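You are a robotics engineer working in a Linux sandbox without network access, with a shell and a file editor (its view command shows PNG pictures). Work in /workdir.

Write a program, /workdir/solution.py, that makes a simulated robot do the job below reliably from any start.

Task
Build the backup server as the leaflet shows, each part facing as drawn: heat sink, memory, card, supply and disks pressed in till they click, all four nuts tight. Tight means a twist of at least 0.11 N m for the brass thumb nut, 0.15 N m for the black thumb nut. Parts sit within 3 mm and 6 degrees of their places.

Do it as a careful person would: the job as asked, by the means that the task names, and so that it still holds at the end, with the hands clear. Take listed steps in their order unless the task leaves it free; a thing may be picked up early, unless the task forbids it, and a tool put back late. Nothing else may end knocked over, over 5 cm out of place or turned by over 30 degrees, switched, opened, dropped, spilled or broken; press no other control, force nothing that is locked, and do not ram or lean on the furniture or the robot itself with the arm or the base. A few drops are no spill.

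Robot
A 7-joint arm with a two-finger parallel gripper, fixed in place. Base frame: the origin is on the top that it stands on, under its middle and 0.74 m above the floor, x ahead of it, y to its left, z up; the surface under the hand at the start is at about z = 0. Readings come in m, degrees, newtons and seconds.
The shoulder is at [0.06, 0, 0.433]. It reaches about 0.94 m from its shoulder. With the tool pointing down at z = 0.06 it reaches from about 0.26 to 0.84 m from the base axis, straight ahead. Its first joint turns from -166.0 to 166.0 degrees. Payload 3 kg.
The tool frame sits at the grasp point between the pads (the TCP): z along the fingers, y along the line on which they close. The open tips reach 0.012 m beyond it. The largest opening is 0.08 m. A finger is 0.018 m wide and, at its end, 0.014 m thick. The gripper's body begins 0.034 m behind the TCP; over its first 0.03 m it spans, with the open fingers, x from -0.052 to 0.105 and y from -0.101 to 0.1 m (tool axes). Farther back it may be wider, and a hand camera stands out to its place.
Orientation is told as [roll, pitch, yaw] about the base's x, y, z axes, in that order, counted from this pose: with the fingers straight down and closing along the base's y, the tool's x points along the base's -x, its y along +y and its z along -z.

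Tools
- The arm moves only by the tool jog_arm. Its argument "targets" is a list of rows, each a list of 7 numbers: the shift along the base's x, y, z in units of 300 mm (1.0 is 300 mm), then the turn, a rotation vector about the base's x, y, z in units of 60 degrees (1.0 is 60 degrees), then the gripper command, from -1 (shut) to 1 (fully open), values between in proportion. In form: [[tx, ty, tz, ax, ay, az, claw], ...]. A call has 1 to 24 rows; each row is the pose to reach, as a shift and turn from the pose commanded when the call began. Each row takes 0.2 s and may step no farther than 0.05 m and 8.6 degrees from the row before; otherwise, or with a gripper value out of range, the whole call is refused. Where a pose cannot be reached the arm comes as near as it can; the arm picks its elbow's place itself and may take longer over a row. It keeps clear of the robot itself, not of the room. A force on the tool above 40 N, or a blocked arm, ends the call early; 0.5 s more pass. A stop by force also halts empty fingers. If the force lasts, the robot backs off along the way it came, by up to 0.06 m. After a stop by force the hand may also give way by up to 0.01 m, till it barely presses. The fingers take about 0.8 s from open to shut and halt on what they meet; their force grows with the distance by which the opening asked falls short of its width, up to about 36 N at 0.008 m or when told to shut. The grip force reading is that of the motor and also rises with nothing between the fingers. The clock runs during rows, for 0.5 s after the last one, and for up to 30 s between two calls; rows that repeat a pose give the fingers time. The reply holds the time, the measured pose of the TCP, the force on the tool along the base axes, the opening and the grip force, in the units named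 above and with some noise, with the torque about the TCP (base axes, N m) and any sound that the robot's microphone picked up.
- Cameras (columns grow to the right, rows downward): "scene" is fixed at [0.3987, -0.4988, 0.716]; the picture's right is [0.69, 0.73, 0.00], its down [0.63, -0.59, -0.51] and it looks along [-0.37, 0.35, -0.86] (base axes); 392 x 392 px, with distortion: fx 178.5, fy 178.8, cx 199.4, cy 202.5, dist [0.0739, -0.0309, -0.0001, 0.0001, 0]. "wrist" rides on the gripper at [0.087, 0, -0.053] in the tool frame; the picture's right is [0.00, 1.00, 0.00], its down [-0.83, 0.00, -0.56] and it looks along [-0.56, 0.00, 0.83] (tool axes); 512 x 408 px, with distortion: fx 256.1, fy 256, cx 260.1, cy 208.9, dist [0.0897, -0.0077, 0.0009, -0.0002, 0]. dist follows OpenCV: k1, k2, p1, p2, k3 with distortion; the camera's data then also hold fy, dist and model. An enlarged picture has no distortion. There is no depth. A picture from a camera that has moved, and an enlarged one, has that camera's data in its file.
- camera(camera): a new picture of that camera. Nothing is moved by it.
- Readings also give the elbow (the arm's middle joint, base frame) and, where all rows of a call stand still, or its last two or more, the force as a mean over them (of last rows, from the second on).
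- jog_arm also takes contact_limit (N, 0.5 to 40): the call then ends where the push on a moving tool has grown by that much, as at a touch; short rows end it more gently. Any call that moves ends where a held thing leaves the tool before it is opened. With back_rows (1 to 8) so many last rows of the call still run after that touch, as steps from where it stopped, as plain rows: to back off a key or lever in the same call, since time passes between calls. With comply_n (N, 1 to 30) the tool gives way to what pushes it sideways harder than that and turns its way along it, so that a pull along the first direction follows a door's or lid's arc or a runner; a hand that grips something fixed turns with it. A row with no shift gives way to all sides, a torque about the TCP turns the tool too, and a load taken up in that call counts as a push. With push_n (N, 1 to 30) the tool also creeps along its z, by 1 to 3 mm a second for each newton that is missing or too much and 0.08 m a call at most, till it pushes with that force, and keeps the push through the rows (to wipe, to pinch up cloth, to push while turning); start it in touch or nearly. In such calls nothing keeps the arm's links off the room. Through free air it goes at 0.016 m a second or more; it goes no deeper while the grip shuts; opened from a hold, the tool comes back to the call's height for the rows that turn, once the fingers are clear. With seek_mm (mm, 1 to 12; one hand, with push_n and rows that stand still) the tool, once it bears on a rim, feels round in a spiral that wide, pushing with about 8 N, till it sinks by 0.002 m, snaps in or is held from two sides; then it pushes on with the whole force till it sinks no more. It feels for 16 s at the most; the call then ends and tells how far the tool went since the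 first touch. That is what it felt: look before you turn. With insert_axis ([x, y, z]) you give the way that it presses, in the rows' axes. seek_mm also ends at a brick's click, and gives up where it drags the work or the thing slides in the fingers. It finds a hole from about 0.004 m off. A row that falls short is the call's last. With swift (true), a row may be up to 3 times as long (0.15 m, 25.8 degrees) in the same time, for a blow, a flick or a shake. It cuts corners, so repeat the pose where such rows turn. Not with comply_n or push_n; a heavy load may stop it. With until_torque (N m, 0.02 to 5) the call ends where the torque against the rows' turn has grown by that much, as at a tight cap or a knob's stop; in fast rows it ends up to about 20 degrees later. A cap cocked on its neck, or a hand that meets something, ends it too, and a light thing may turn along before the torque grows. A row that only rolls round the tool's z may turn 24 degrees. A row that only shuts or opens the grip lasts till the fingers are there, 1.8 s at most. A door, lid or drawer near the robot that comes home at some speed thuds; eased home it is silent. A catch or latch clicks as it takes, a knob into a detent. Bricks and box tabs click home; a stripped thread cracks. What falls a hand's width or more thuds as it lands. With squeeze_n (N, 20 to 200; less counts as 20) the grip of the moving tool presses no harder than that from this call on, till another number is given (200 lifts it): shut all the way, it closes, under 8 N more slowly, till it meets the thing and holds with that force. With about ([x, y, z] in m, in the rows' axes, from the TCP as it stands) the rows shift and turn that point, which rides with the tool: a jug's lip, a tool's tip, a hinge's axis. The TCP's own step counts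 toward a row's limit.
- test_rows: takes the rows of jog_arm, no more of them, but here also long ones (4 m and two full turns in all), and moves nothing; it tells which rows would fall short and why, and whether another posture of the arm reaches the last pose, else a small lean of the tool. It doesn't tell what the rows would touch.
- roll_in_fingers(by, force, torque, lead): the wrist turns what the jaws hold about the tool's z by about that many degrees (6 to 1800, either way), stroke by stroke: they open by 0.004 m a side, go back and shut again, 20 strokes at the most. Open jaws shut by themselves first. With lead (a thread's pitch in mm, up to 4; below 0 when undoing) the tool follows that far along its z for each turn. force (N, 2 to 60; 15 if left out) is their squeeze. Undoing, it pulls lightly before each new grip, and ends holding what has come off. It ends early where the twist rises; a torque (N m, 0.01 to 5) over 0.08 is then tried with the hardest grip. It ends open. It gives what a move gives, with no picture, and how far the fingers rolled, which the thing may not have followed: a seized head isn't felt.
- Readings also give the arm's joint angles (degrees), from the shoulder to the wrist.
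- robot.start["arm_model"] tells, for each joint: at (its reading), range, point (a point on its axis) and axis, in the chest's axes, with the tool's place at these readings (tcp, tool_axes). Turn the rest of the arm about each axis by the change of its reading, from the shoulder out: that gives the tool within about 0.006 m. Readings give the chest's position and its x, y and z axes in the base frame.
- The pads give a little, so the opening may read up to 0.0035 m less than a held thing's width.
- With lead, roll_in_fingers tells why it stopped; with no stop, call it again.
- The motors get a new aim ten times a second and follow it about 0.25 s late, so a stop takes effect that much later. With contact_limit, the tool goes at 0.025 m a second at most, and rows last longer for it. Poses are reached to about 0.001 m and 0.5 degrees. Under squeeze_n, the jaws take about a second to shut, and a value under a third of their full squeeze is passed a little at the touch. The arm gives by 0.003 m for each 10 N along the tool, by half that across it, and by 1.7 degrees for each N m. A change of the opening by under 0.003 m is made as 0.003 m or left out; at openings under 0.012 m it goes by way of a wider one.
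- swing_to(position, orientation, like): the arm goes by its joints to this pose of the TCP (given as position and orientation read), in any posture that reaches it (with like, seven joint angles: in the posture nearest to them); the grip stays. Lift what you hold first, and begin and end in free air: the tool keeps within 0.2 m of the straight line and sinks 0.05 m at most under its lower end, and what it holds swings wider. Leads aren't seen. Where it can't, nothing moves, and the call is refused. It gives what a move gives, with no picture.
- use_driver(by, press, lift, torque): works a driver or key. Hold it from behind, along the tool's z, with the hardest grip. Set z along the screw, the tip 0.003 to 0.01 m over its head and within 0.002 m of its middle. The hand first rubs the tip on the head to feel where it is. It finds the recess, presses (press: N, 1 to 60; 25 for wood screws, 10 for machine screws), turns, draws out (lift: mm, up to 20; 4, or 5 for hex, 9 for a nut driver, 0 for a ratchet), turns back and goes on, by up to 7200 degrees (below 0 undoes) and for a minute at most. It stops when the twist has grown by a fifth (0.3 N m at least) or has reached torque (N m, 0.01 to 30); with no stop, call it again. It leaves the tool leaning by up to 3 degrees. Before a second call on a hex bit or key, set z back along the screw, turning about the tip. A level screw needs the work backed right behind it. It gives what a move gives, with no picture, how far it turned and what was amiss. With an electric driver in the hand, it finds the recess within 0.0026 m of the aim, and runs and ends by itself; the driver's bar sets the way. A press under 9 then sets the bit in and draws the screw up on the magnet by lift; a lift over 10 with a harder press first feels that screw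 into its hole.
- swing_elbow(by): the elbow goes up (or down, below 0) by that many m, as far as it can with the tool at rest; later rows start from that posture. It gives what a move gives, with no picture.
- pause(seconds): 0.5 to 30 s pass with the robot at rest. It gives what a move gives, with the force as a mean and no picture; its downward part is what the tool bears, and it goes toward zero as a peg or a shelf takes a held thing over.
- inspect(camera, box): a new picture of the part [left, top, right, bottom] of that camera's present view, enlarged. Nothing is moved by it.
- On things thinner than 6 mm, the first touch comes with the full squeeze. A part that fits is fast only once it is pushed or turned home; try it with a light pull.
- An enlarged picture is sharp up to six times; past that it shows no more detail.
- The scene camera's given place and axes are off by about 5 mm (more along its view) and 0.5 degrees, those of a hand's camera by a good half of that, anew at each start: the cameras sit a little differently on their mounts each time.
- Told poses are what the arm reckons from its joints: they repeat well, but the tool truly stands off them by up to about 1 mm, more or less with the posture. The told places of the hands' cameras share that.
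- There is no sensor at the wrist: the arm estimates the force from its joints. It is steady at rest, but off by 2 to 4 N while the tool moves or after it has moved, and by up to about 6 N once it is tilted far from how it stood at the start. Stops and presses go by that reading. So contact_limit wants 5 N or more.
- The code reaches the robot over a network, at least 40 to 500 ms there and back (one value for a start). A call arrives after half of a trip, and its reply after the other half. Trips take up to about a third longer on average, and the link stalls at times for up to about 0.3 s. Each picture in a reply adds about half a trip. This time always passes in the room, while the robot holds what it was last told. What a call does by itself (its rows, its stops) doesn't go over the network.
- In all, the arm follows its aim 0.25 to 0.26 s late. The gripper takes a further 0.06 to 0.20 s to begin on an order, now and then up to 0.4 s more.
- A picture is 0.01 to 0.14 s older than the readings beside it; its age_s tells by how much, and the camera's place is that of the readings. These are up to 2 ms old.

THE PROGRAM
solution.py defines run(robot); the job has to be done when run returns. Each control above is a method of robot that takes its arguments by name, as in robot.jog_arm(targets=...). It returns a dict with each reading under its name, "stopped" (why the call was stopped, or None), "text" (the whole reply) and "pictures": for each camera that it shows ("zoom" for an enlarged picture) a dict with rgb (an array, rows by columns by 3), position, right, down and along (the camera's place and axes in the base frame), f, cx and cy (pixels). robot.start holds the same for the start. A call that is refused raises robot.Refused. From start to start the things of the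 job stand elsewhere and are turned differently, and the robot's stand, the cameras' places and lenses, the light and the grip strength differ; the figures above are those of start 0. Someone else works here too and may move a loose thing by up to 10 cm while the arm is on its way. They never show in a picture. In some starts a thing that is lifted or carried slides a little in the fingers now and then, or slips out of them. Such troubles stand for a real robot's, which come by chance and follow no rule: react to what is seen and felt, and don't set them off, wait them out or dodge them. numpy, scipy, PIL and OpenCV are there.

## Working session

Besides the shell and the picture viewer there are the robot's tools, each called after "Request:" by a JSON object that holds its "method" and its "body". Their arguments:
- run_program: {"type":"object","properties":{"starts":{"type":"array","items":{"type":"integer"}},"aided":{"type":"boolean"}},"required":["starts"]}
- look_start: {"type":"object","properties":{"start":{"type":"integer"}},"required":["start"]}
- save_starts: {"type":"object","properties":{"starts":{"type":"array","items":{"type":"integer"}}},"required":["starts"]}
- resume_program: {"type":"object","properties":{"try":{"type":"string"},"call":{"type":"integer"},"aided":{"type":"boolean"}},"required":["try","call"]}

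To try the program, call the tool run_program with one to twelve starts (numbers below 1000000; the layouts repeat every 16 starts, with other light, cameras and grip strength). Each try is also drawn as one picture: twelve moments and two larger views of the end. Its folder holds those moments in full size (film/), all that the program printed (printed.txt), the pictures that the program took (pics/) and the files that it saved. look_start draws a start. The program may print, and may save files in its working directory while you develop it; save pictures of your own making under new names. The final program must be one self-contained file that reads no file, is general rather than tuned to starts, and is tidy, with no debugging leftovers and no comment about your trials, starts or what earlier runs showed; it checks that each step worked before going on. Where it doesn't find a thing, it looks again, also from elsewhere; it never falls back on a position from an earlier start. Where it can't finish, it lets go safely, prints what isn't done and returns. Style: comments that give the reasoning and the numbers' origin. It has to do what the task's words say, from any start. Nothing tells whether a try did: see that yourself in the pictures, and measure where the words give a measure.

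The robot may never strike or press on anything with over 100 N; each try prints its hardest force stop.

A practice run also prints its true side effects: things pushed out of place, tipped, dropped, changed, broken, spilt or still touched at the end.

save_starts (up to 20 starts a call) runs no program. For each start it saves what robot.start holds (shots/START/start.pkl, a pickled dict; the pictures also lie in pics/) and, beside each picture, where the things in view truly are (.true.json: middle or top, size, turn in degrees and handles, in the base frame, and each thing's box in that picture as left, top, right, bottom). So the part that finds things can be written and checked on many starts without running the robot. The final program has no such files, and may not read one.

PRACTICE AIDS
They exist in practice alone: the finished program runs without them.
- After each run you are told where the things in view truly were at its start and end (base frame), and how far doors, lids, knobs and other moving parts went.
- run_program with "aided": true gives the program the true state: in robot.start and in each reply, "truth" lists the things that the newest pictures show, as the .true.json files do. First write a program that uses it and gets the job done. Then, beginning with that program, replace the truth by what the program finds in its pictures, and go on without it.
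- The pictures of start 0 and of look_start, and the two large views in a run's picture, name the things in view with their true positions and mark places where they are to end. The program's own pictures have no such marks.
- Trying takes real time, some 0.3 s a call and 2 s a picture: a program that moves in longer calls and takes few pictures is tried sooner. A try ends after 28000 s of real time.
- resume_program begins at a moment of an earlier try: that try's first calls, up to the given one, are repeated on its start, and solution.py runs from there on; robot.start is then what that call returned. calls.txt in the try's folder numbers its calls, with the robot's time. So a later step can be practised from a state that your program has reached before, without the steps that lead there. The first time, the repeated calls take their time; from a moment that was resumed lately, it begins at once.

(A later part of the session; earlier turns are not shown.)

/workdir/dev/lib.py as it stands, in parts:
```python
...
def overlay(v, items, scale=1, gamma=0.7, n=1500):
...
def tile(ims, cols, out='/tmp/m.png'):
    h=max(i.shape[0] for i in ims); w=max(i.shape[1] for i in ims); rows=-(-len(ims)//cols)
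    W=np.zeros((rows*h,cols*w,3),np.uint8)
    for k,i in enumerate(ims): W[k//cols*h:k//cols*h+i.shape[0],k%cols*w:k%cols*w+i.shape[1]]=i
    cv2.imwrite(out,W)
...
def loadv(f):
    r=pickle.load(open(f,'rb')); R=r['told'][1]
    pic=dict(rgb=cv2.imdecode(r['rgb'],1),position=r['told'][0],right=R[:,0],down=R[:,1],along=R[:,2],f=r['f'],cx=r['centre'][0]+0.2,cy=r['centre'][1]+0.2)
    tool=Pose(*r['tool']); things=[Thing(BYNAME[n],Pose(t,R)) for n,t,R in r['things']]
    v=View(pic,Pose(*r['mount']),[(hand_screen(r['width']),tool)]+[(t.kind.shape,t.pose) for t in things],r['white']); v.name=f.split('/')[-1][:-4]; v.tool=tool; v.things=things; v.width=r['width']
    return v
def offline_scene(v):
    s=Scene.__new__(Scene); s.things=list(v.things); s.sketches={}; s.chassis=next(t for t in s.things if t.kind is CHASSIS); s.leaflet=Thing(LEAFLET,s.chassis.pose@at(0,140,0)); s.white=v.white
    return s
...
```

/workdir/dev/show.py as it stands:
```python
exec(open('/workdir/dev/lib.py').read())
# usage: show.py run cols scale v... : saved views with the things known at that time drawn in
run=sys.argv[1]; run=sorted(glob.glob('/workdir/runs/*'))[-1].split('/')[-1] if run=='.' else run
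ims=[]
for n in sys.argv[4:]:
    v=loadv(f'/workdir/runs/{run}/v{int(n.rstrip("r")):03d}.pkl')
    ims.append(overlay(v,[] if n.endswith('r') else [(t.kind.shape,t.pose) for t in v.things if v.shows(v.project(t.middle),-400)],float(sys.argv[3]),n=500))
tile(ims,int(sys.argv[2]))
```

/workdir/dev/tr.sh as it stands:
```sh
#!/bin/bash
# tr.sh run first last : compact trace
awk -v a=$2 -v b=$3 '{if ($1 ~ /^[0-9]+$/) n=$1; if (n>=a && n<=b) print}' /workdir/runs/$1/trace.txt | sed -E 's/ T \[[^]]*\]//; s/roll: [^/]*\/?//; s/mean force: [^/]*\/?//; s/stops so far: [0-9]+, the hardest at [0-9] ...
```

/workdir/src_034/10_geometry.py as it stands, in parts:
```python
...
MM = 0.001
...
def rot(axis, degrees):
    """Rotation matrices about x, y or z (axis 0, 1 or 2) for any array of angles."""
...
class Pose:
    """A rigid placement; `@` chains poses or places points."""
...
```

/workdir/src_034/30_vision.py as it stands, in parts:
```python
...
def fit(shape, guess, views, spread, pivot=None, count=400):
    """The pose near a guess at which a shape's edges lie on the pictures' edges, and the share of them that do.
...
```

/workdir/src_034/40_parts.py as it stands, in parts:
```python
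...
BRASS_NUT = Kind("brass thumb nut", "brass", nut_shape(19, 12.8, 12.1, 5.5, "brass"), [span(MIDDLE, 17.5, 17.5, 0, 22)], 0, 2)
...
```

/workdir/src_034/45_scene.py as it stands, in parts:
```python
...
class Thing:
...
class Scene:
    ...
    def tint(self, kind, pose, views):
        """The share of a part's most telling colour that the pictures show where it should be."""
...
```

```bash
cd /workdir && dev/tr.sh 034_start9 574 592 250; echo; awk '$1>=640 && $1<=692' runs/034_start9/trace.txt | sed 's/T \[[^]]*\]//; s/roll: [^]]*\]//; s/(1 is at the shoulder)//' | cut -c1-230 | tail -42
```

```text
574 v079
575 jog_arm 5 t 1218.0 [163.1 364.8 50.6] [-0.2, -7.8, -179.7] F [1.6, 0.0, 0.9] w 0.0429 0.1 q [ 107 38 -22 141 82 21 -173] | 
576 jog_arm 2 t 1219.3 [163.7 365.4 50.8] [-0.2, -7.8, -179.7] F [1.2, 0.5, 0.7] w 0.0429 0.0 q [ 107 38 -22 141 82 21 -173] | 
577 jog_arm 6 {'contact_limit': 7} t 1221.4 [159.9 366.3 31.5] [-0.2, -7.8, -179.7] F [0.5, 1.1, 0.4] w 0.0429 0.1 q [ 105 41 -20 139 86 20 -176] | 
578 jog_arm 2 t 1223.5 [159.8 366.2 31.6] [0.2, -8.0, -179.5] F [0.4, 0.5, 0.0] w 0.0319 38.1 q [ 105 41 -20 139 84 21 -175] | 
579 jog_arm 6 t 1225.6 [160.8 366. 56.8] [0.2, -8.1, -179.5] F [-0.6, -0.4, -1.5] w 0.0319 38.1 q [ 108 36 -23 142 80 22 -171] | 
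581 jog_arm 5 t 1228.2 [159.9 366. 96.5] [0.2, -8.1, -179.5] F [1.4, 0.1, -1.3] w 0.0319 37.8 q [ 111 29 -27 147 70 22 -162] | 
583 jog_arm 11 t 1232.6 [315.8 334.6 96. ] [0.2, -8.0, -179.5] F [0.0, -0.9, -0.7] w 0.0319 37.6 q [ 96 35 -36 140 63 31 -176] | 
585 jog_arm 5 t 1234.9 [315.7 334.5 45.5] [0.2, -8.0, -179.5] F [1.5, 0.7, 1.3] w 0.0319 38.3 q [ 91 43 -29 134 72 29 -182] | 
586 v080
587 jog_arm 4 t 1237.6 [315.5 333.4 28.5] [0.2, -8.8, -179.5] F [3.2, 0.9, 1.0] w 0.0319 37.6 q [ 89 46 -27 133 73 28 -184] | 
588 jog_arm 6 {'contact_limit': 7} t 1239.3 [315.5 333.1 24.1] [0.2, -8.7, -179.6] F [1.2, 0.3, 1.1] w 0.0319 38.2 q [ 88 46 -27 132 74 28 -185] | stopped in row 4: touch; the commanded pose now lies on the row's line, as far along as the tool got
589 jog_arm 2 t 1240.8 [315.5 333.1 24.1] [0.2, -8.7, -179.6] F [0.8, 0.3, 0.2] w 0.0388 0.0 q [ 88 46 -27 132 74 28 -185] | 
590 jog_arm 6 t 1243.0 [318.4 333.1 43.4] [0.2, -8.7, -179.6] F [0.1, 0.5, -1.9] w 0.0388 0.0 q [ 89 43 -29 134 71 29 -182] | 
591 jog_arm 3 t 1244.5 [323.3 333.4 73.1] [0.2, -8.7, -179.6] F [1.7, -0.6, -2.2] w 0.0388 0.1 q [ 91 39 -32 137 65 30 -179] | 

651 swing_to 0 {} t 1340.7 [ 417.7 -111.6  225.1] [-17.5, -5.6, 31.9] F [1.2, -1.5, -1.0]  w 0.0319 38.4 q [-32  -3   4 163 -69   4  10] | 
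652 swing_to 0 {} t 1342.6 [ 436.6 -118.3  226.2] [-7.8, -13.7, -0.9] F [0.7, 0.4, 0.4]  w 0.0319 38.3 q [-29  -1   4 164 -40   2  17] | 
653 swing_to 0 {} t 1344.4 [ 439.6 -135.5  222.8] [3.0, -14.5, -34.9] F [2.8, 0.1, -0.4]  w 0.0319 37.7 q [-26   0   4 164 -13   1  25] | 
654 swing_to 0 {} t 1346.4 [ 421.7 -157.9  212.5] [10.7, -9.5, -68.7] F [-0.2, -2.4, -1.0]  w 0.0319 38.1 q [-28   2   8 165  16  -1  31] | 
655 swing_to 0 {} t 1348.4 [ 387.3 -170.4  199.1] [13.3, -3.1, -101.3] F [0.7, 0.1, 0.2]  w 0.0319 38.1 q [-18   3   2 165  50  -3  35] | 
656 swing_to 0 {} t 1350.3 [ 335.  -167.9  183.3] [11.3, 1.9, -133.8] F [1.4, -1.1, -0.3]  w 0.0319 37.7 q [-20   5   7 166  80  -5  40] | 
657 swing_to 0 {} t 1352.1 [ 278.4 -142.3  169.7] [7.6, 3.0, -166.9] F [2.3, -0.6, -0.3]  w 0.0319 37.8 q [-10   6   0 166 111  -6  46] | 
658 swing_to 0 {} t 1353.9 [226.5 -94.5 160.6] [4.8, 0.9, 160.0] F [2.0, -0.8, 2.1]  w 0.0319 37.8 q [-11   7   6 168 133  -8  62] | 
659 swing_to 0 {} t 1355.2 [220.  -84.4 159.7] [4.6, 0.5, 154.8] F [1.8, -1.4, 0.2]  w 0.0319 38.2 q [-11   7   7 168 138  -8  64] | 
660 swing_to 0 {} t 1357.6 [240.1  -4.   98.3] [-0.2, -7.5, -178.3] F [1.1, -1.4, -0.3]  w 0.0319 38.0 q [  2  25  12 159 138  -5  53] | 
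661 test_rows would fall short: row 2, 3 (row 2: the arm would meet the robot's body; short by 0.006 m and 0.0 degrees; another posture of the arm reaches the last pose)
662 test_rows would fall short: row 11, 12 (row 11: the arm would meet the robot's body; short by 0.009 m and 0.0 degrees; another posture of the arm reaches the last pose)
663 test_rows would fall short: row 11, 12 (row 11: the arm would meet the robot's body; short by 0.009 m and 0.0 degrees; another posture of the arm reaches the last pose)
664 test_rows would fall short: row 11, 12 (row 11: the arm would meet the robot's body; short by 0.009 m and 0.0 degrees; another posture of the arm reaches the last pose)
665 test_rows would fall short: row 6, 7, 11, 12 (row 6: joint 5, 7 at its end ; short by 0.002 m and 32.0 degrees; another posture of the arm reaches the last pose)
666 test_rows would fall short: row 6, 7, 11, 12 (row 6: joint 5, 7 at its end ; short by 0.002 m and 33.0 degrees; another posture of the arm reaches the last pose)
667 test_rows would fall short: row 6, 7, 11, 12 (row 6: joint 5, 7 at its end ; short by 0.002 m and 32.0 degrees; another posture of the arm reaches the last pose)
668 swing_to 0 {} t 1362.1 [236.3  31.8  98.6] [-0.2, -7.5, -178.3] F [3.2, -1.7, 0.5]  w 0.0319 37.9 q [  7  26  12 157 149  -6  47] | 
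669 test_rows would fall short: row 2, 3 (row 2: the arm would meet the robot's body; short by 0.009 m and 0.0 degrees; another posture of the arm reaches the last pose)
670 swing_to 0 {} t 1364.1 [236.3  31.9  98.4] [-0.2, -7.5, -178.3] F [0.8, -0.5, 0.1]  w 0.0319 38.4 q [  9  25  14 159 140  -5  61] | 
671 test_rows would fall short: row 2, 3 (row 2: the arm would meet the robot's body; short by 0.009 m and 0.0 degrees; another posture of the arm reaches the last pose)
672 swing_to 0 {} t 1366.0 [236.2  32.   98.3] [-0.2, -7.5, -178.3] F [0.7, 0.4, 0.9]  w 0.0319 38.3 q [ 12  24  14 161 129  -3  75] | 
673 test_rows would fall short: row 2, 3 (row 2: the arm would meet the robot's body; short by 0.009 m and 0.0 degrees; another posture of the arm reaches the last pose)
674 swing_to 0 {} t 1367.8 [236.7  31.8  98.2] [-0.2, -7.5, -178.3] F [1.3, 0.3, -0.8]  w 0.0319 38.5 q [ 19  22  10 164 117   0  90] | 
675 test_rows would fall short: row 2, 3 (row 2: the arm would meet the robot's body; short by 0.009 m and 0.0 degrees; another posture of the arm reaches the last pose)
676 test_rows would fall short: row 11, 12 (row 11: the arm would meet the robot's body; short by 0.01 m and 0.0 degrees; another posture of the arm reaches the last pose)
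677 test_rows would fall short: row 11, 12 (row 11: the arm would meet the robot's body; short by 0.01 m and 0.0 degrees; another posture of the arm reaches the last pose)
678 test_rows would fall short: row 11, 12 (row 11: the arm would meet the robot's body; short by 0.01 m and 0.0 degrees; another posture of the arm reaches the last pose)
679 test_rows would fall short: row 6, 7, 11, 12 (row 6: joint 5, 7 at its end ; short by 0.001 m and 23.0 degrees; another posture of the arm reaches the last pose)
680 test_rows would fall short: row 6, 7, 11, 12 (row 6: joint 5, 7 at its end ; short by 0.0 m and 22.0 degrees; another posture of the arm reaches the last pose)
681 test_rows would fall short: row 6, 7, 11, 12 (row 6: joint 5, 7 at its end ; short by 0.0 m and 23.0 degrees; another posture of the arm reaches the last pose)
682 swing_to 0 {} t 1372.8 [239.6  -9.   98.8] [0.3, -7.0, -178.6] F [2.0, 0.7, 0.6]  w 0.0319 37.9 q [  6  24   9 161 130  -3  63] | 
683 swing_to 0 {} t 1374.5 [235.1 -39.   98.4] [-0.1, -7.5, -178.5] F [1.2, 1.4, -0.5]  w 0.0319 38.0 q [ -5  26   7 158 145  -5  36] | 
684 test_rows would fall short: row 2, 3 (row 2: the arm would meet the robot's body; short by 0.01 m and 0.0 degrees; another posture of the arm reaches the last pose)
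685 swing_to 0 {} t 1376.4 [235.1 -39.   98.4] [-0.1, -7.5, -178.5] F [1.0, 0.2, 0.0]  w 0.0319 38.0 q [ -3  25   8 160 135  -4  48] | 
686 test_rows would fall short: row 2, 3 (row 2: the arm would meet the robot's body; short by 0.01 m and 0.0 degrees; another posture of the arm reaches the last pose)
687 swing_to 0 {} t 1378.3 [235.6 -39.1  98.4] [-0.1, -7.5, -178.5] F [1.5, -0.8, -0.5]  w 0.0319 38.3 q [  2  24   7 162 124  -2  62] | 
688 test_rows would fall short: row 2, 3 (row 2: the arm would meet the robot's body; short by 0.01 m and 0.0 degrees; another posture of the arm reaches the last pose)
689 swing_to 0 {} t 1380.1 [235.6 -39.   98.4] [-0.1, -7.5, -178.5] F [1.6, -0.9, -1.0]  w 0.0319 38.1 q [ 14  23  -1 166 114   2  77] | 
690 test_rows would fall short: row 2, 3 (row 2: the arm would meet the robot's body; short by 0.01 m and 0.0 degrees; another posture of the arm reaches the last pose)
691 test_rows would fall short: row 6, 7, 8, 9, 10, 11, 12, 13 (row 6: joint 7 at its end ; short by 0.027 m and 162.0 degrees; another posture of the arm reaches the last pose)
692 test_rows would fall short: row 9 (row 9: joint 5, 6 at its end ; short by 0.022 m and 1.0 degrees; another posture of the arm reaches the last pose)
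```

```bash
cd /workdir && ls dev runs | tr '\n' ' '; echo
```

```text
dev: b_board.py b_board2.py b_ch.py b_ch2.py b_ch3.py b_parts.py base.py bundle.py colstat.py debug.py explore.py full.py geo.py kin.py l.sh lib.py mk.sh mont.py ortho.py p1.py p2.py p3.py p_survey.py probe.py show.py sub.py survey_world.py t_cal.py t_leaf.py t_plan.py t_search.py t_survey.py tr.sh  runs: 002_start1 003_start1 004_start1 005_start1 006_start9 007_start9 008_start3 009_start3 010_start9 011_start9 012_start9 013_start1 014_start13 014_start7 014_start8 014_start9 015_start18 015_start20 015_start24 016_start3 016_start9 017_start3 018_start3 019_start3 020_start3 021_start3 022_start3 023_start3 024_start3 025_start3 026_start3 026_start9 027_start3 027_start9 028_start9 029_start9 030_start3 031_start3 032_start3 033_start0 033_start1 033_start13 033_start2 033_start4 033_start7 033_start8 033_start9 034_start0 034_start1 034_start13 034_start2 034_start4 034_start7 034_start8 034_start9 
```

```bash
cd /workdir && sed -n '/== checkpoint 9 /,$p' runs/034_start4/log.txt | grep -v "^    [ s]" | cut -c1-200 | head -40; echo; sed -n '/== checkpoint 0 /,$p' runs/034_start8/log.txt | grep -v "^    [ s]" | cut -c1-200 | head -40; grep -h "passed its limit" runs/034_start{4,9}/trace.txt | sed 's/T \[[^]]*\]//; s/roll: [^]]*\]//' | cut -c1-260
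```

```text
== checkpoint 9 766 cpu 196.41 t 1333.70 MB 309
choose fan 5.79 cost 0.00 width 15.00 lean 0 yaw -1 6
  examine v108 fan [0.96, 0.96, 0.5, 0.95, 0.5, 0.95] [ 224.9  -205.36    8.22] 90 0.00
pick fan off plan [-0.54 -0.19  0.05] [ 0.01 -0.02  0.07]
  gripped 14.40 [-0.18  0.15  0.08]
TROUBLE 784 the fan slipped out
  examine v113 fan [0.87, 0.86, 0.62, 0.49, 0.73, 0.62, 0.49, 0.73] [345.09  -6.    69.61] 89 94.70
  v113 fan 0.86 0.86 [320.  -6.  68.] 89 95 True
choose fan 4.13 cost 1.80 width 16.00 lean 90 yaw -1 290
swing [105.  58. -94. 158.  55.  78. -43.] 6
  examine v114 fan [0.62, 0.62, 0.31, 0.31, 0.34, 0.31, 0.31, 0.34] [347.19  -5.13  61.34] 89 94.80
pick fan off plan [ 2.05  1.61 -8.39] [-2.33 -0.15  0.01]
  gripped 0.00 [-0.62  0.09  0.3 ]
TROUBLE 822 the fingers did not close on the fan
choose fan 4.06 cost 1.80 width 50.10 lean 0 yaw 90 317
  examine v115 fan [0.25, 0.21, 0.15, 0.11, 0.23, 0.25, 0.23, 0.23] [350.86   5.19  25.04] 89 90.00
  examine v116 fan [0.25, 0.3, 0.25, 0.19, 0.24, 0.25, 0.18, 0.24] [365.05   7.62  24.9 ] 89 90.00
swing [ -93.   14.   95.  161.  143.  -24. -177.] 6
  examine v117 fan [0.76, 0.76, 0.58, 0.57, 0.67, 0.58, 0.57, 0.67] [347.24  -5.86  57.53] 89 90.00
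choose fan 4.09 cost 1.80 width 50.10 lean 0 yaw -90 318
  examine v118 fan [0.21, 0.25, 0.17, 0.17, 0.18, 0.16, 0.18, 0.18] [345.23  -5.21  57.69] 89 90.00
pick fan off plan [0. 0. 0.] [0. 0. 0.]
  gripped 0.00 [0.61 0.19 0.37]
TROUBLE 861 the fingers did not close on the fan

== checkpoint 0 140 cpu 51.73 t 172.70 MB 335
choose brass thumb nut 3.38 cost 1.80 width 22.10 lean 0 yaw -174 3197
swing [ 62.  36. -43. 153.  92.  24.  68.] 6
  examine v065 brass thumb nut [0.75, 0.75, 0.7, 0.48, 0.69, 0.48] [334.22 214.67   8.92] -85 90.10
pick brass thumb nut off plan [-0.67 -1.8   0.08] [ 0.08  0.01 -0.83]
  gripped 21.90 [ 0.36 -0.16 -0.  ]
swing [ 24.  31.  18. 133. 151. -19.  64.] 6
TROUBLE 178 the brass thumb nut slipped out
  examine v070 brass thumb nut [0.46, 0.42, 0.19, 0.24, 0.17, 0.0, 0.0, 0.17] [496.62 187.06  70.76] 138 109.60
  v070 brass thumb nut 0.55 0.46 [504. 180.  67.] -45 110 True
  examine v071 brass thumb nut [0.52, 0.27, 0.26, 0.28, 0.21, 0.19, 0.11, 0.22] [483.08 200.08  60.94] 139 112.00
  v071 brass thumb nut 0.47 0.52 [490. 193.  57.] -46 112 True
  examine v084 brass thumb nut [0.43, 0.43, 0.0, 0.0, 0.16, 0.0, 0.0, 0.23] [  81.12 -199.52   54.31] 43 96.90
  v084 brass thumb nut 0.58 0.40 [  73. -208.   54.] 43 97 True
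  examine v085 brass thumb nut [0.43, 0.43, 0.21, 0.32, 0.21, 0.32] [ -21.14 -341.08   57.32] 134 91.90
  v085 brass thumb nut 0.58 0.43 [ -13. -349.   57.] 134 93 True
  examine v086 brass thumb nut [0.25, 0.24, 0.19, 0.21, 0.17, 0.2] [ -17.99 -349.94    7.99] 1 0.00
  v086 brass thumb nut 0.47 0.21 [ -10. -344.   56.] 1 1 True
  examine v087 brass thumb nut [0.25, 0.11, 0.17, 0.16, 0.14, 0.12] [ 104.92 -483.41    0.03] -1 0.00
  v087 brass thumb nut 0.46 0.15 [  98. -455.   57.] 0 3 True
  examine v092 brass thumb nut [0.41, 0.42, 0.61, 0.34, 0.41, 0.61, 0.34, 0.41] [  94.63 -477.62    8.74] -45 90.00
  v092 brass thumb nut 0.56 0.38 [ 102. -485.    9.] 135 90 False
  examine v093 brass thumb nut [0.21, 0.18, 0.21, 0.21, 0.2, 0.2, 0.21, 0.2] [ 110.98 -483.47   29.99] 56 180.00
  v093 brass thumb nut 0.49 0.21 [ 113. -481.   29.] 56 178 True
  examine v094 brass thumb nut [0.22, 0.23, 0.26, 0.21, 0.25, 0.22] [ 104.95 -485.18    0.02] -1 0.00
  v094 brass thumb nut 0.48 0.26 [ 121. -469.   58.] -1 1 True
  examine v095 brass thumb nut [0.21, 0.2, 0.19, 0.2, 0.21, 0.22] [ 109.41 -485.01   30.  ] 61 180.00
  v095 brass thumb nut 0.48 0.22 [ 121. -473.   55.] 61 173 True
  examine v104 brass thumb nut [0.57, 0.55, 0.41, 0.4, 0.41, 0.39] [321.36 217.92  11.32] -103 80.00
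  v104 brass thumb nut 0.62 0.55 [319. 207.  13.] 75 80 True
  examine v105 brass thumb nut [0.28, 0.29, 0.28, 0.3, 0.28, 0.28] [372.74 238.32   7.95] 1 0.00
  v105 brass thumb nut 0.52 0.30 [384. 236.  60.] 0 2 True
  examine v106 brass thumb nut [0.23, 0.2, 0.19, 0.14, 0.2, 0.2] [325.85 208.28  -0.  ] 0 0.00
  v106 brass thumb nut 0.47 0.20 [324. 204.   9.] 0 1 True
  examine v107 brass thumb nut [0.25, 0.26, 0.15, 0.19, 0.15, 0.14] [330.33 208.15   8.01] 0 0.00
  v107 brass thumb nut 0.47 0.19 [348. 208.  56.] 0 4 True
  examine v108 brass thumb nut [0.24, 0.18, 0.21, 0.18, 0.21, 0.19] [322.46 209.27  -0.03] -1 0.00
  v108 brass thumb nut 0.47 0.21 [331. 205.  24.] 0 1 True
  examine v113 brass thumb nut [0.6, 0.34, 0.45, 0.46, 0.46, 0.45] [886.   218.8    9.34] -50 101.00
  v113 brass thumb nut 0.60 0.25 [879. 227.   7.] 133 101 True
225 jog_arm 10 {} t 357.9 [196.7 145.   43. ] [0.0, -20.0, 158.0] F [0.8, -0.4, -1.0]  w 0.0267 0.2 q [  -7   46   40  167   49  -16 -178] |  / stops so far: 1, the hardest at 59 N / stopped in row 1: the force on the tool passed its limit at 59 N (the reading
246 jog_arm 6 {'until_torque': 0.27} t 415.1 [196.8 145.2  42.4] [-0.1, -19.7, 162.6] F [0.0, 1.1, 0.0]  w 0.0169 32.1 q [  -2   44   37  167   48  -14 -179] |  / stops so far: 2, the hardest at 59 N / stopped in row 6: the force on the tool passed its limit a
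248 jog_arm 6 {'until_torque': 0.27} t 419.6 [195.9 145.4  42.9] [0.2, -20.0, -177.4] F [0.7, -1.0, -1.9]  w 0.0168 32.4 q [  17   36   25  166   40   -5 -182] |  / stops so far: 3, the hardest at 59 N / stopped in row 4: the force on the tool passed its limit
711 jog_arm 2 {} t 1409.4 [316.  333.9  24. ] [-0.2, -7.5, -179.2] F [0.2, 0.1, -0.4]  w 0.0338 0.0 q [ 23  44  18 136 -47  10 -98] | mean force: [2.26, -1.24, 2.33] /  / stops so far: 1, the hardest at 40 N / stopped in row 1: the force on the tool passed its
1023 jog_arm 2 {} t 1929.4 [317.5 333.9  22.2] [0.2, -0.2, -38.0] F [1.9, 1.2, -0.9]  w 0.0319 38.4 q [ 63  42  -1 137  51   1  49] | mean force: [0.98, -1.39, 3.31] /  / stops so far: 2, the hardest at 40 N / stopped in row 1: the force on the tool passed its
```

```bash
cd /workdir && export OPENBLAS_NUM_THREADS=1 && dev/tr.sh 034_start4 776 786 200; dev/tr.sh 034_start8 160 180 200 | grep -v test_rows; python3 dev/show.py 034_start4 3 1 113 114 115 116 117 118; cp /tmp/m.png /tmp/m1.png; python3 dev/show.py 034_start8 4 1 66r 67r 68r 69r 70r 104r 105r 106r
```

```text
776 jog_arm 6 t 1349.5 [ 224.3 -205.2 79.2] [0.0, 0.2, -0.2] F [4.6, -0.4, -1.1] w 0.0143 32.1 q [ 12 36 -38 158 110 22 -131] | 
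778 jog_arm 5 t 1351.2 [ 224.7 -205.1 129.4] [0.0, 0.2, -0.2] F [4.0, -0.6, -1.6] w 0.0 24.6 q [ 16 20 -43 166 91 13 -117] | / stopped in row 5: the held thing left the tool
780 jog_arm 4 t 1352.7 [ 225.2 -205.9 149.5] [0.0, 0.2, -0.2] F [3.7, -0.2, -1.9] w 0.0 24.8 q [ 20 12 -50 170 74 9 -103] | 
782 jog_arm 14 t 1357.2 [328.1 -3.2 130.3] [0.2, 0.3, -0.7] F [3.8, 0.4, 0.7] w 0.0 24.7 q [105 60 -70 167 102 56 -59] | 
784 jog_arm 4 t 1358.7 [328.2 -3.6 100.7] [0.2, 0.3, -0.7] F [4.5, -0.9, 0.8] w 0.0 25.0 q [100 63 -62 164 109 56 -62] | 
786 jog_arm 4 t 1360.3 [327.2 -3.2 130.2] [0.1, 0.3, -0.7] F [4.8, 0.5, -1.5] w 0.0 24.9 q [106 60 -70 167 102 57 -59] | 
160 jog_arm 6 t 216.4 [334.8 203.5 97.8] [0.0, 0.0, -175.3] F [1.2, 0.0, 0.5] w 0.0 28.0 q [ 28 34 15 132 150 -17 65] | stopped in row 5: the held thing left the tool
162 jog_arm 4 t 218.3 [335.2 203.6 118.5] [0.0, 0.0, -175.3] F [0.5, 1.6, -0.1] w 0.0 28.0 q [ 24 31 18 133 151 -19 64] | 
169 swing_to 0 t 221.5 [413.4 194.7 110.2] [3.6, 7.9, -130.7] F [-0.6, 1.1, 2.1] w 0.0 28.1 q [ 21 32 18 133 125 -14 41] | 
170 swing_to 0 t 223.2 [482.4 193.1 108.6] [13.6, 7.0, -84.6] F [-1.5, 0.6, 1.9] w 0.0 28.0 q [ 20 34 14 128 113 -8 2] | 
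171 swing_to 0 t 224.8 [538.6 194.5 111.2] [19.1, -3.6, -40.2] F [0.7, 1.5, 2.6] w 0.0 28.4 q [ 20 35 11 127 92 -3 -25] | 
172 swing_to 0 t 226.5 [580.9 196.5 113.9] [14.1, -15.8, 4.8] F [1.2, 0.2, 0.8] w 0.0 28.1 q [ 19 36 8 124 75 3 -56] | 
173 swing_to 0 t 228.1 [608.6 193.1 113.5] [0.4, -19.8, 53.6] F [1.8, 1.4, 1.5] w 0.0 27.9 q [ 15 37 8 122 54 7 -86] | 
174 swing_to 0 t 229.7 [625.5 180.2 109.8] [-9.2, -12.1, 100.6] F [1.7, 1.1, 2.6] w 0.0 28.3 q [ 14 38 5 119 34 14 -115] | 
175 swing_to 0 t 231.3 [633.1 154.6 101.1] [-8.0, -2.1, 145.1] F [0.5, 2.3, 0.7] w 0.0 27.4 q [ 12 40 3 117 16 19 -145] | 
176 swing_to 0 t 232.9 [637.2 119.1 93. ] [0.3, 0.2, -174.3] F [0.5, 3.0, 0.9] w 0.0 28.4 q [ 12 41 0 115 -1 24 -173] | 
178 jog_arm 5 t 234.8 [636.3 119.3 42.9] [0.3, 0.1, -174.4] F [0.3, -0.7, 2.6] w 0.0 28.1 q [ 12 48 -1 112 0 20 -174] | 
180 jog_arm 5 t 237.0 [636.6 119.7 93.1] [0.3, 0.1, -174.4] F [1.7, 2.9, 0.7] w 0.0 28.5 q [ 12 41 0 115 0 24 -173] | 
```

View /tmp/m1.png

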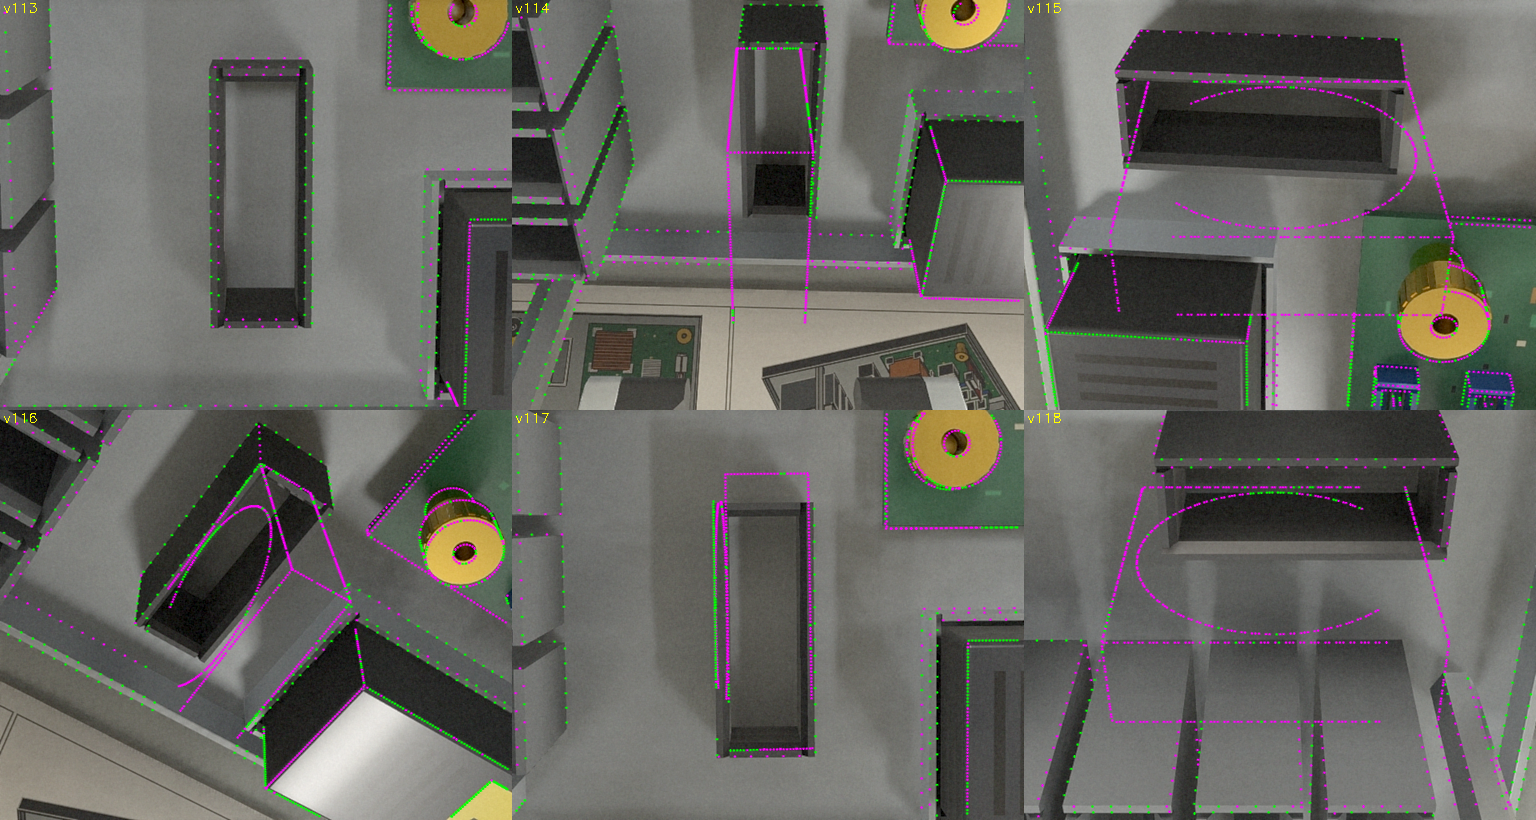

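View /tmp/m.png

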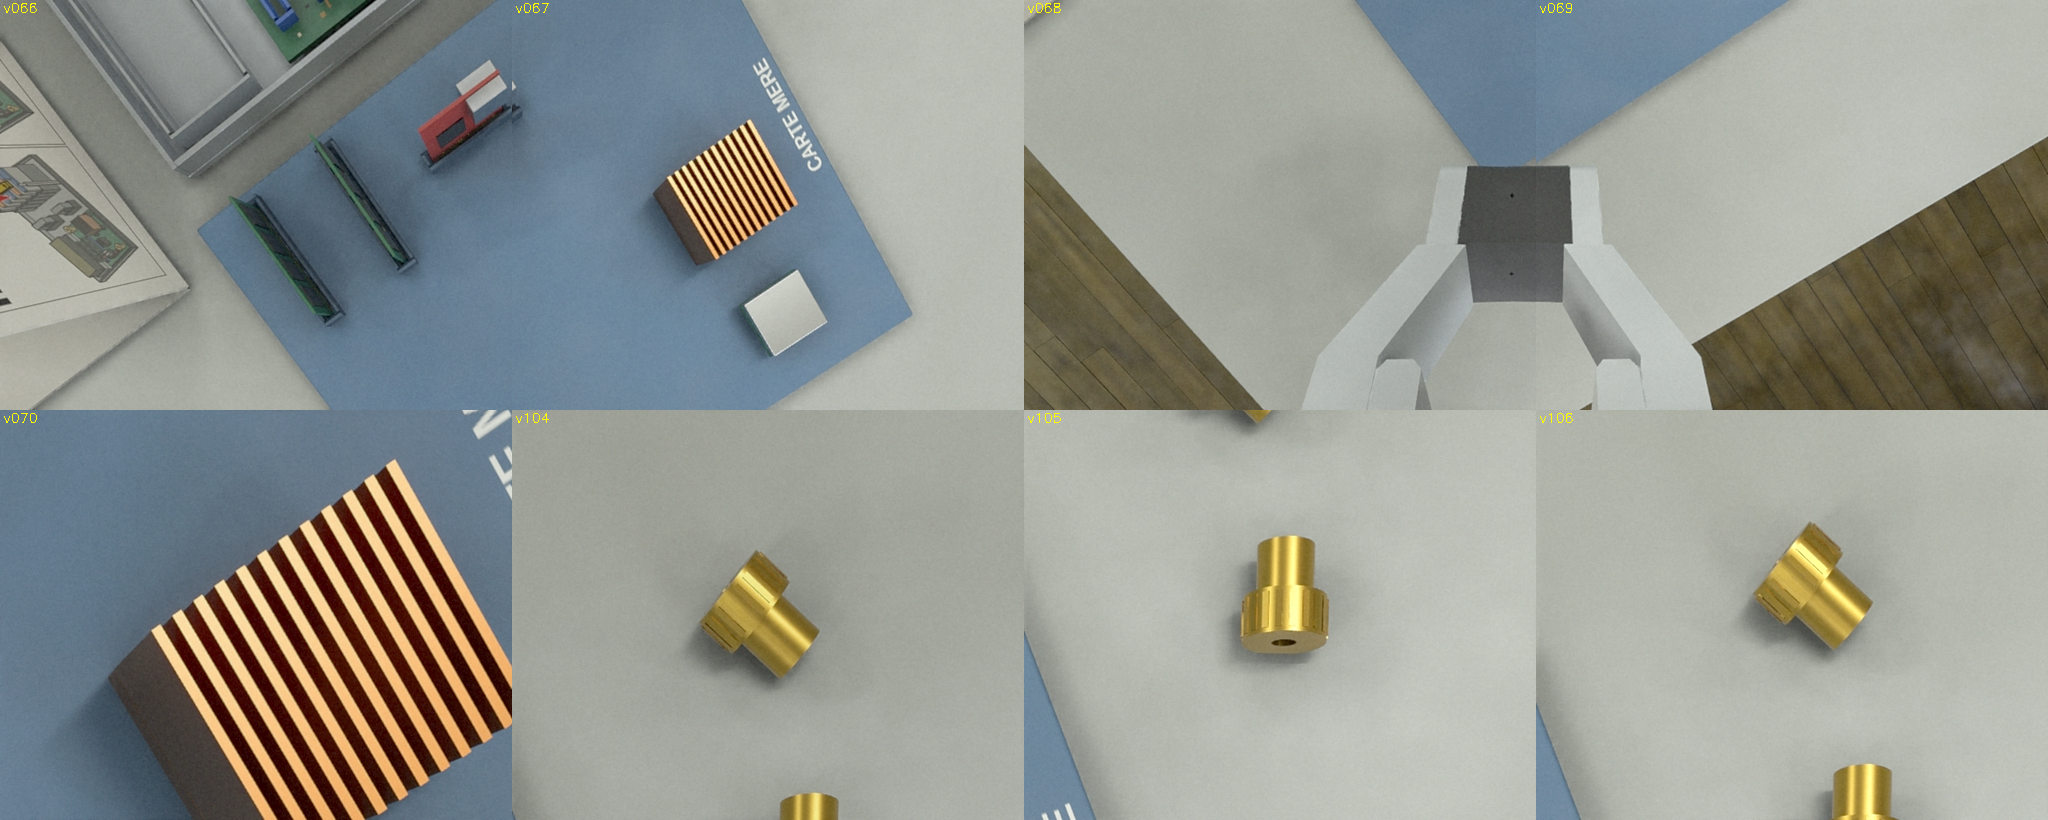

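```bash
cd /workdir && export OPENBLAS_NUM_THREADS=1 && sed -n '1,/== checkpoint s /p' runs/034_start8/log.txt | grep "brass" | grep -v examine | cut -c1-120; cat > /tmp/t_nut.py <<'E'
exec(open('/workdir/dev/lib.py').read())
ims=[]
for name,mid,yaw in (('v104',(315,206,8),133),('v105',(359,237,9),113),('v106',(315,206,8),133)):
    v=loadv(f'/workdir/runs/034_start8/{name}.pkl'); s=offline_scene(v); res=[]
    for y in range(0,360,20):
      for tilt in (76,90):
        R=rot(2,y)@rot(1,tilt); g=Pose(np.array(mid)*MM-R@BRASS_NUT.shape.middle,R)
        p,sh=fit(BRASS_NUT.shape,g,[v],(2,2,2,5,5,5)); res.append((sh,s.tint(BRASS_NUT,p,[v]),p))
    sh,ti,p=max(res,key=lambda r:r[0]); t=Thing(BRASS_NUT,p); print(name,sh,ti,t.middle/MM,p.tilt,t.lowest/MM)
    ims.append(overlay(v,[(BRASS_NUT.shape,p)],2)[200:620,300:760])
tile(ims,3)
E
python3 /tmp/t_nut.py
```

```text
  v042 brass thumb nut 0.73 0.70 [336. 205.   9.] 96 90 True
  v043 brass thumb nut 0.67 0.69 [359. 238.   9.] 23 90 True
v104 0.6915533633692652 0.6515129508593561 [315.941 206.91    8.036] 78.95899430840637 -2.7924877050659984
v105 0.7378020346771972 0.8062171209947393 [359.36  236.874   8.444] 90.4602767791355 -0.4966231452750939
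v106 0.6721538989206584 0.6125877511498427 [315.805 206.856   7.808] 78.98526586211614 -2.989719032218086
```

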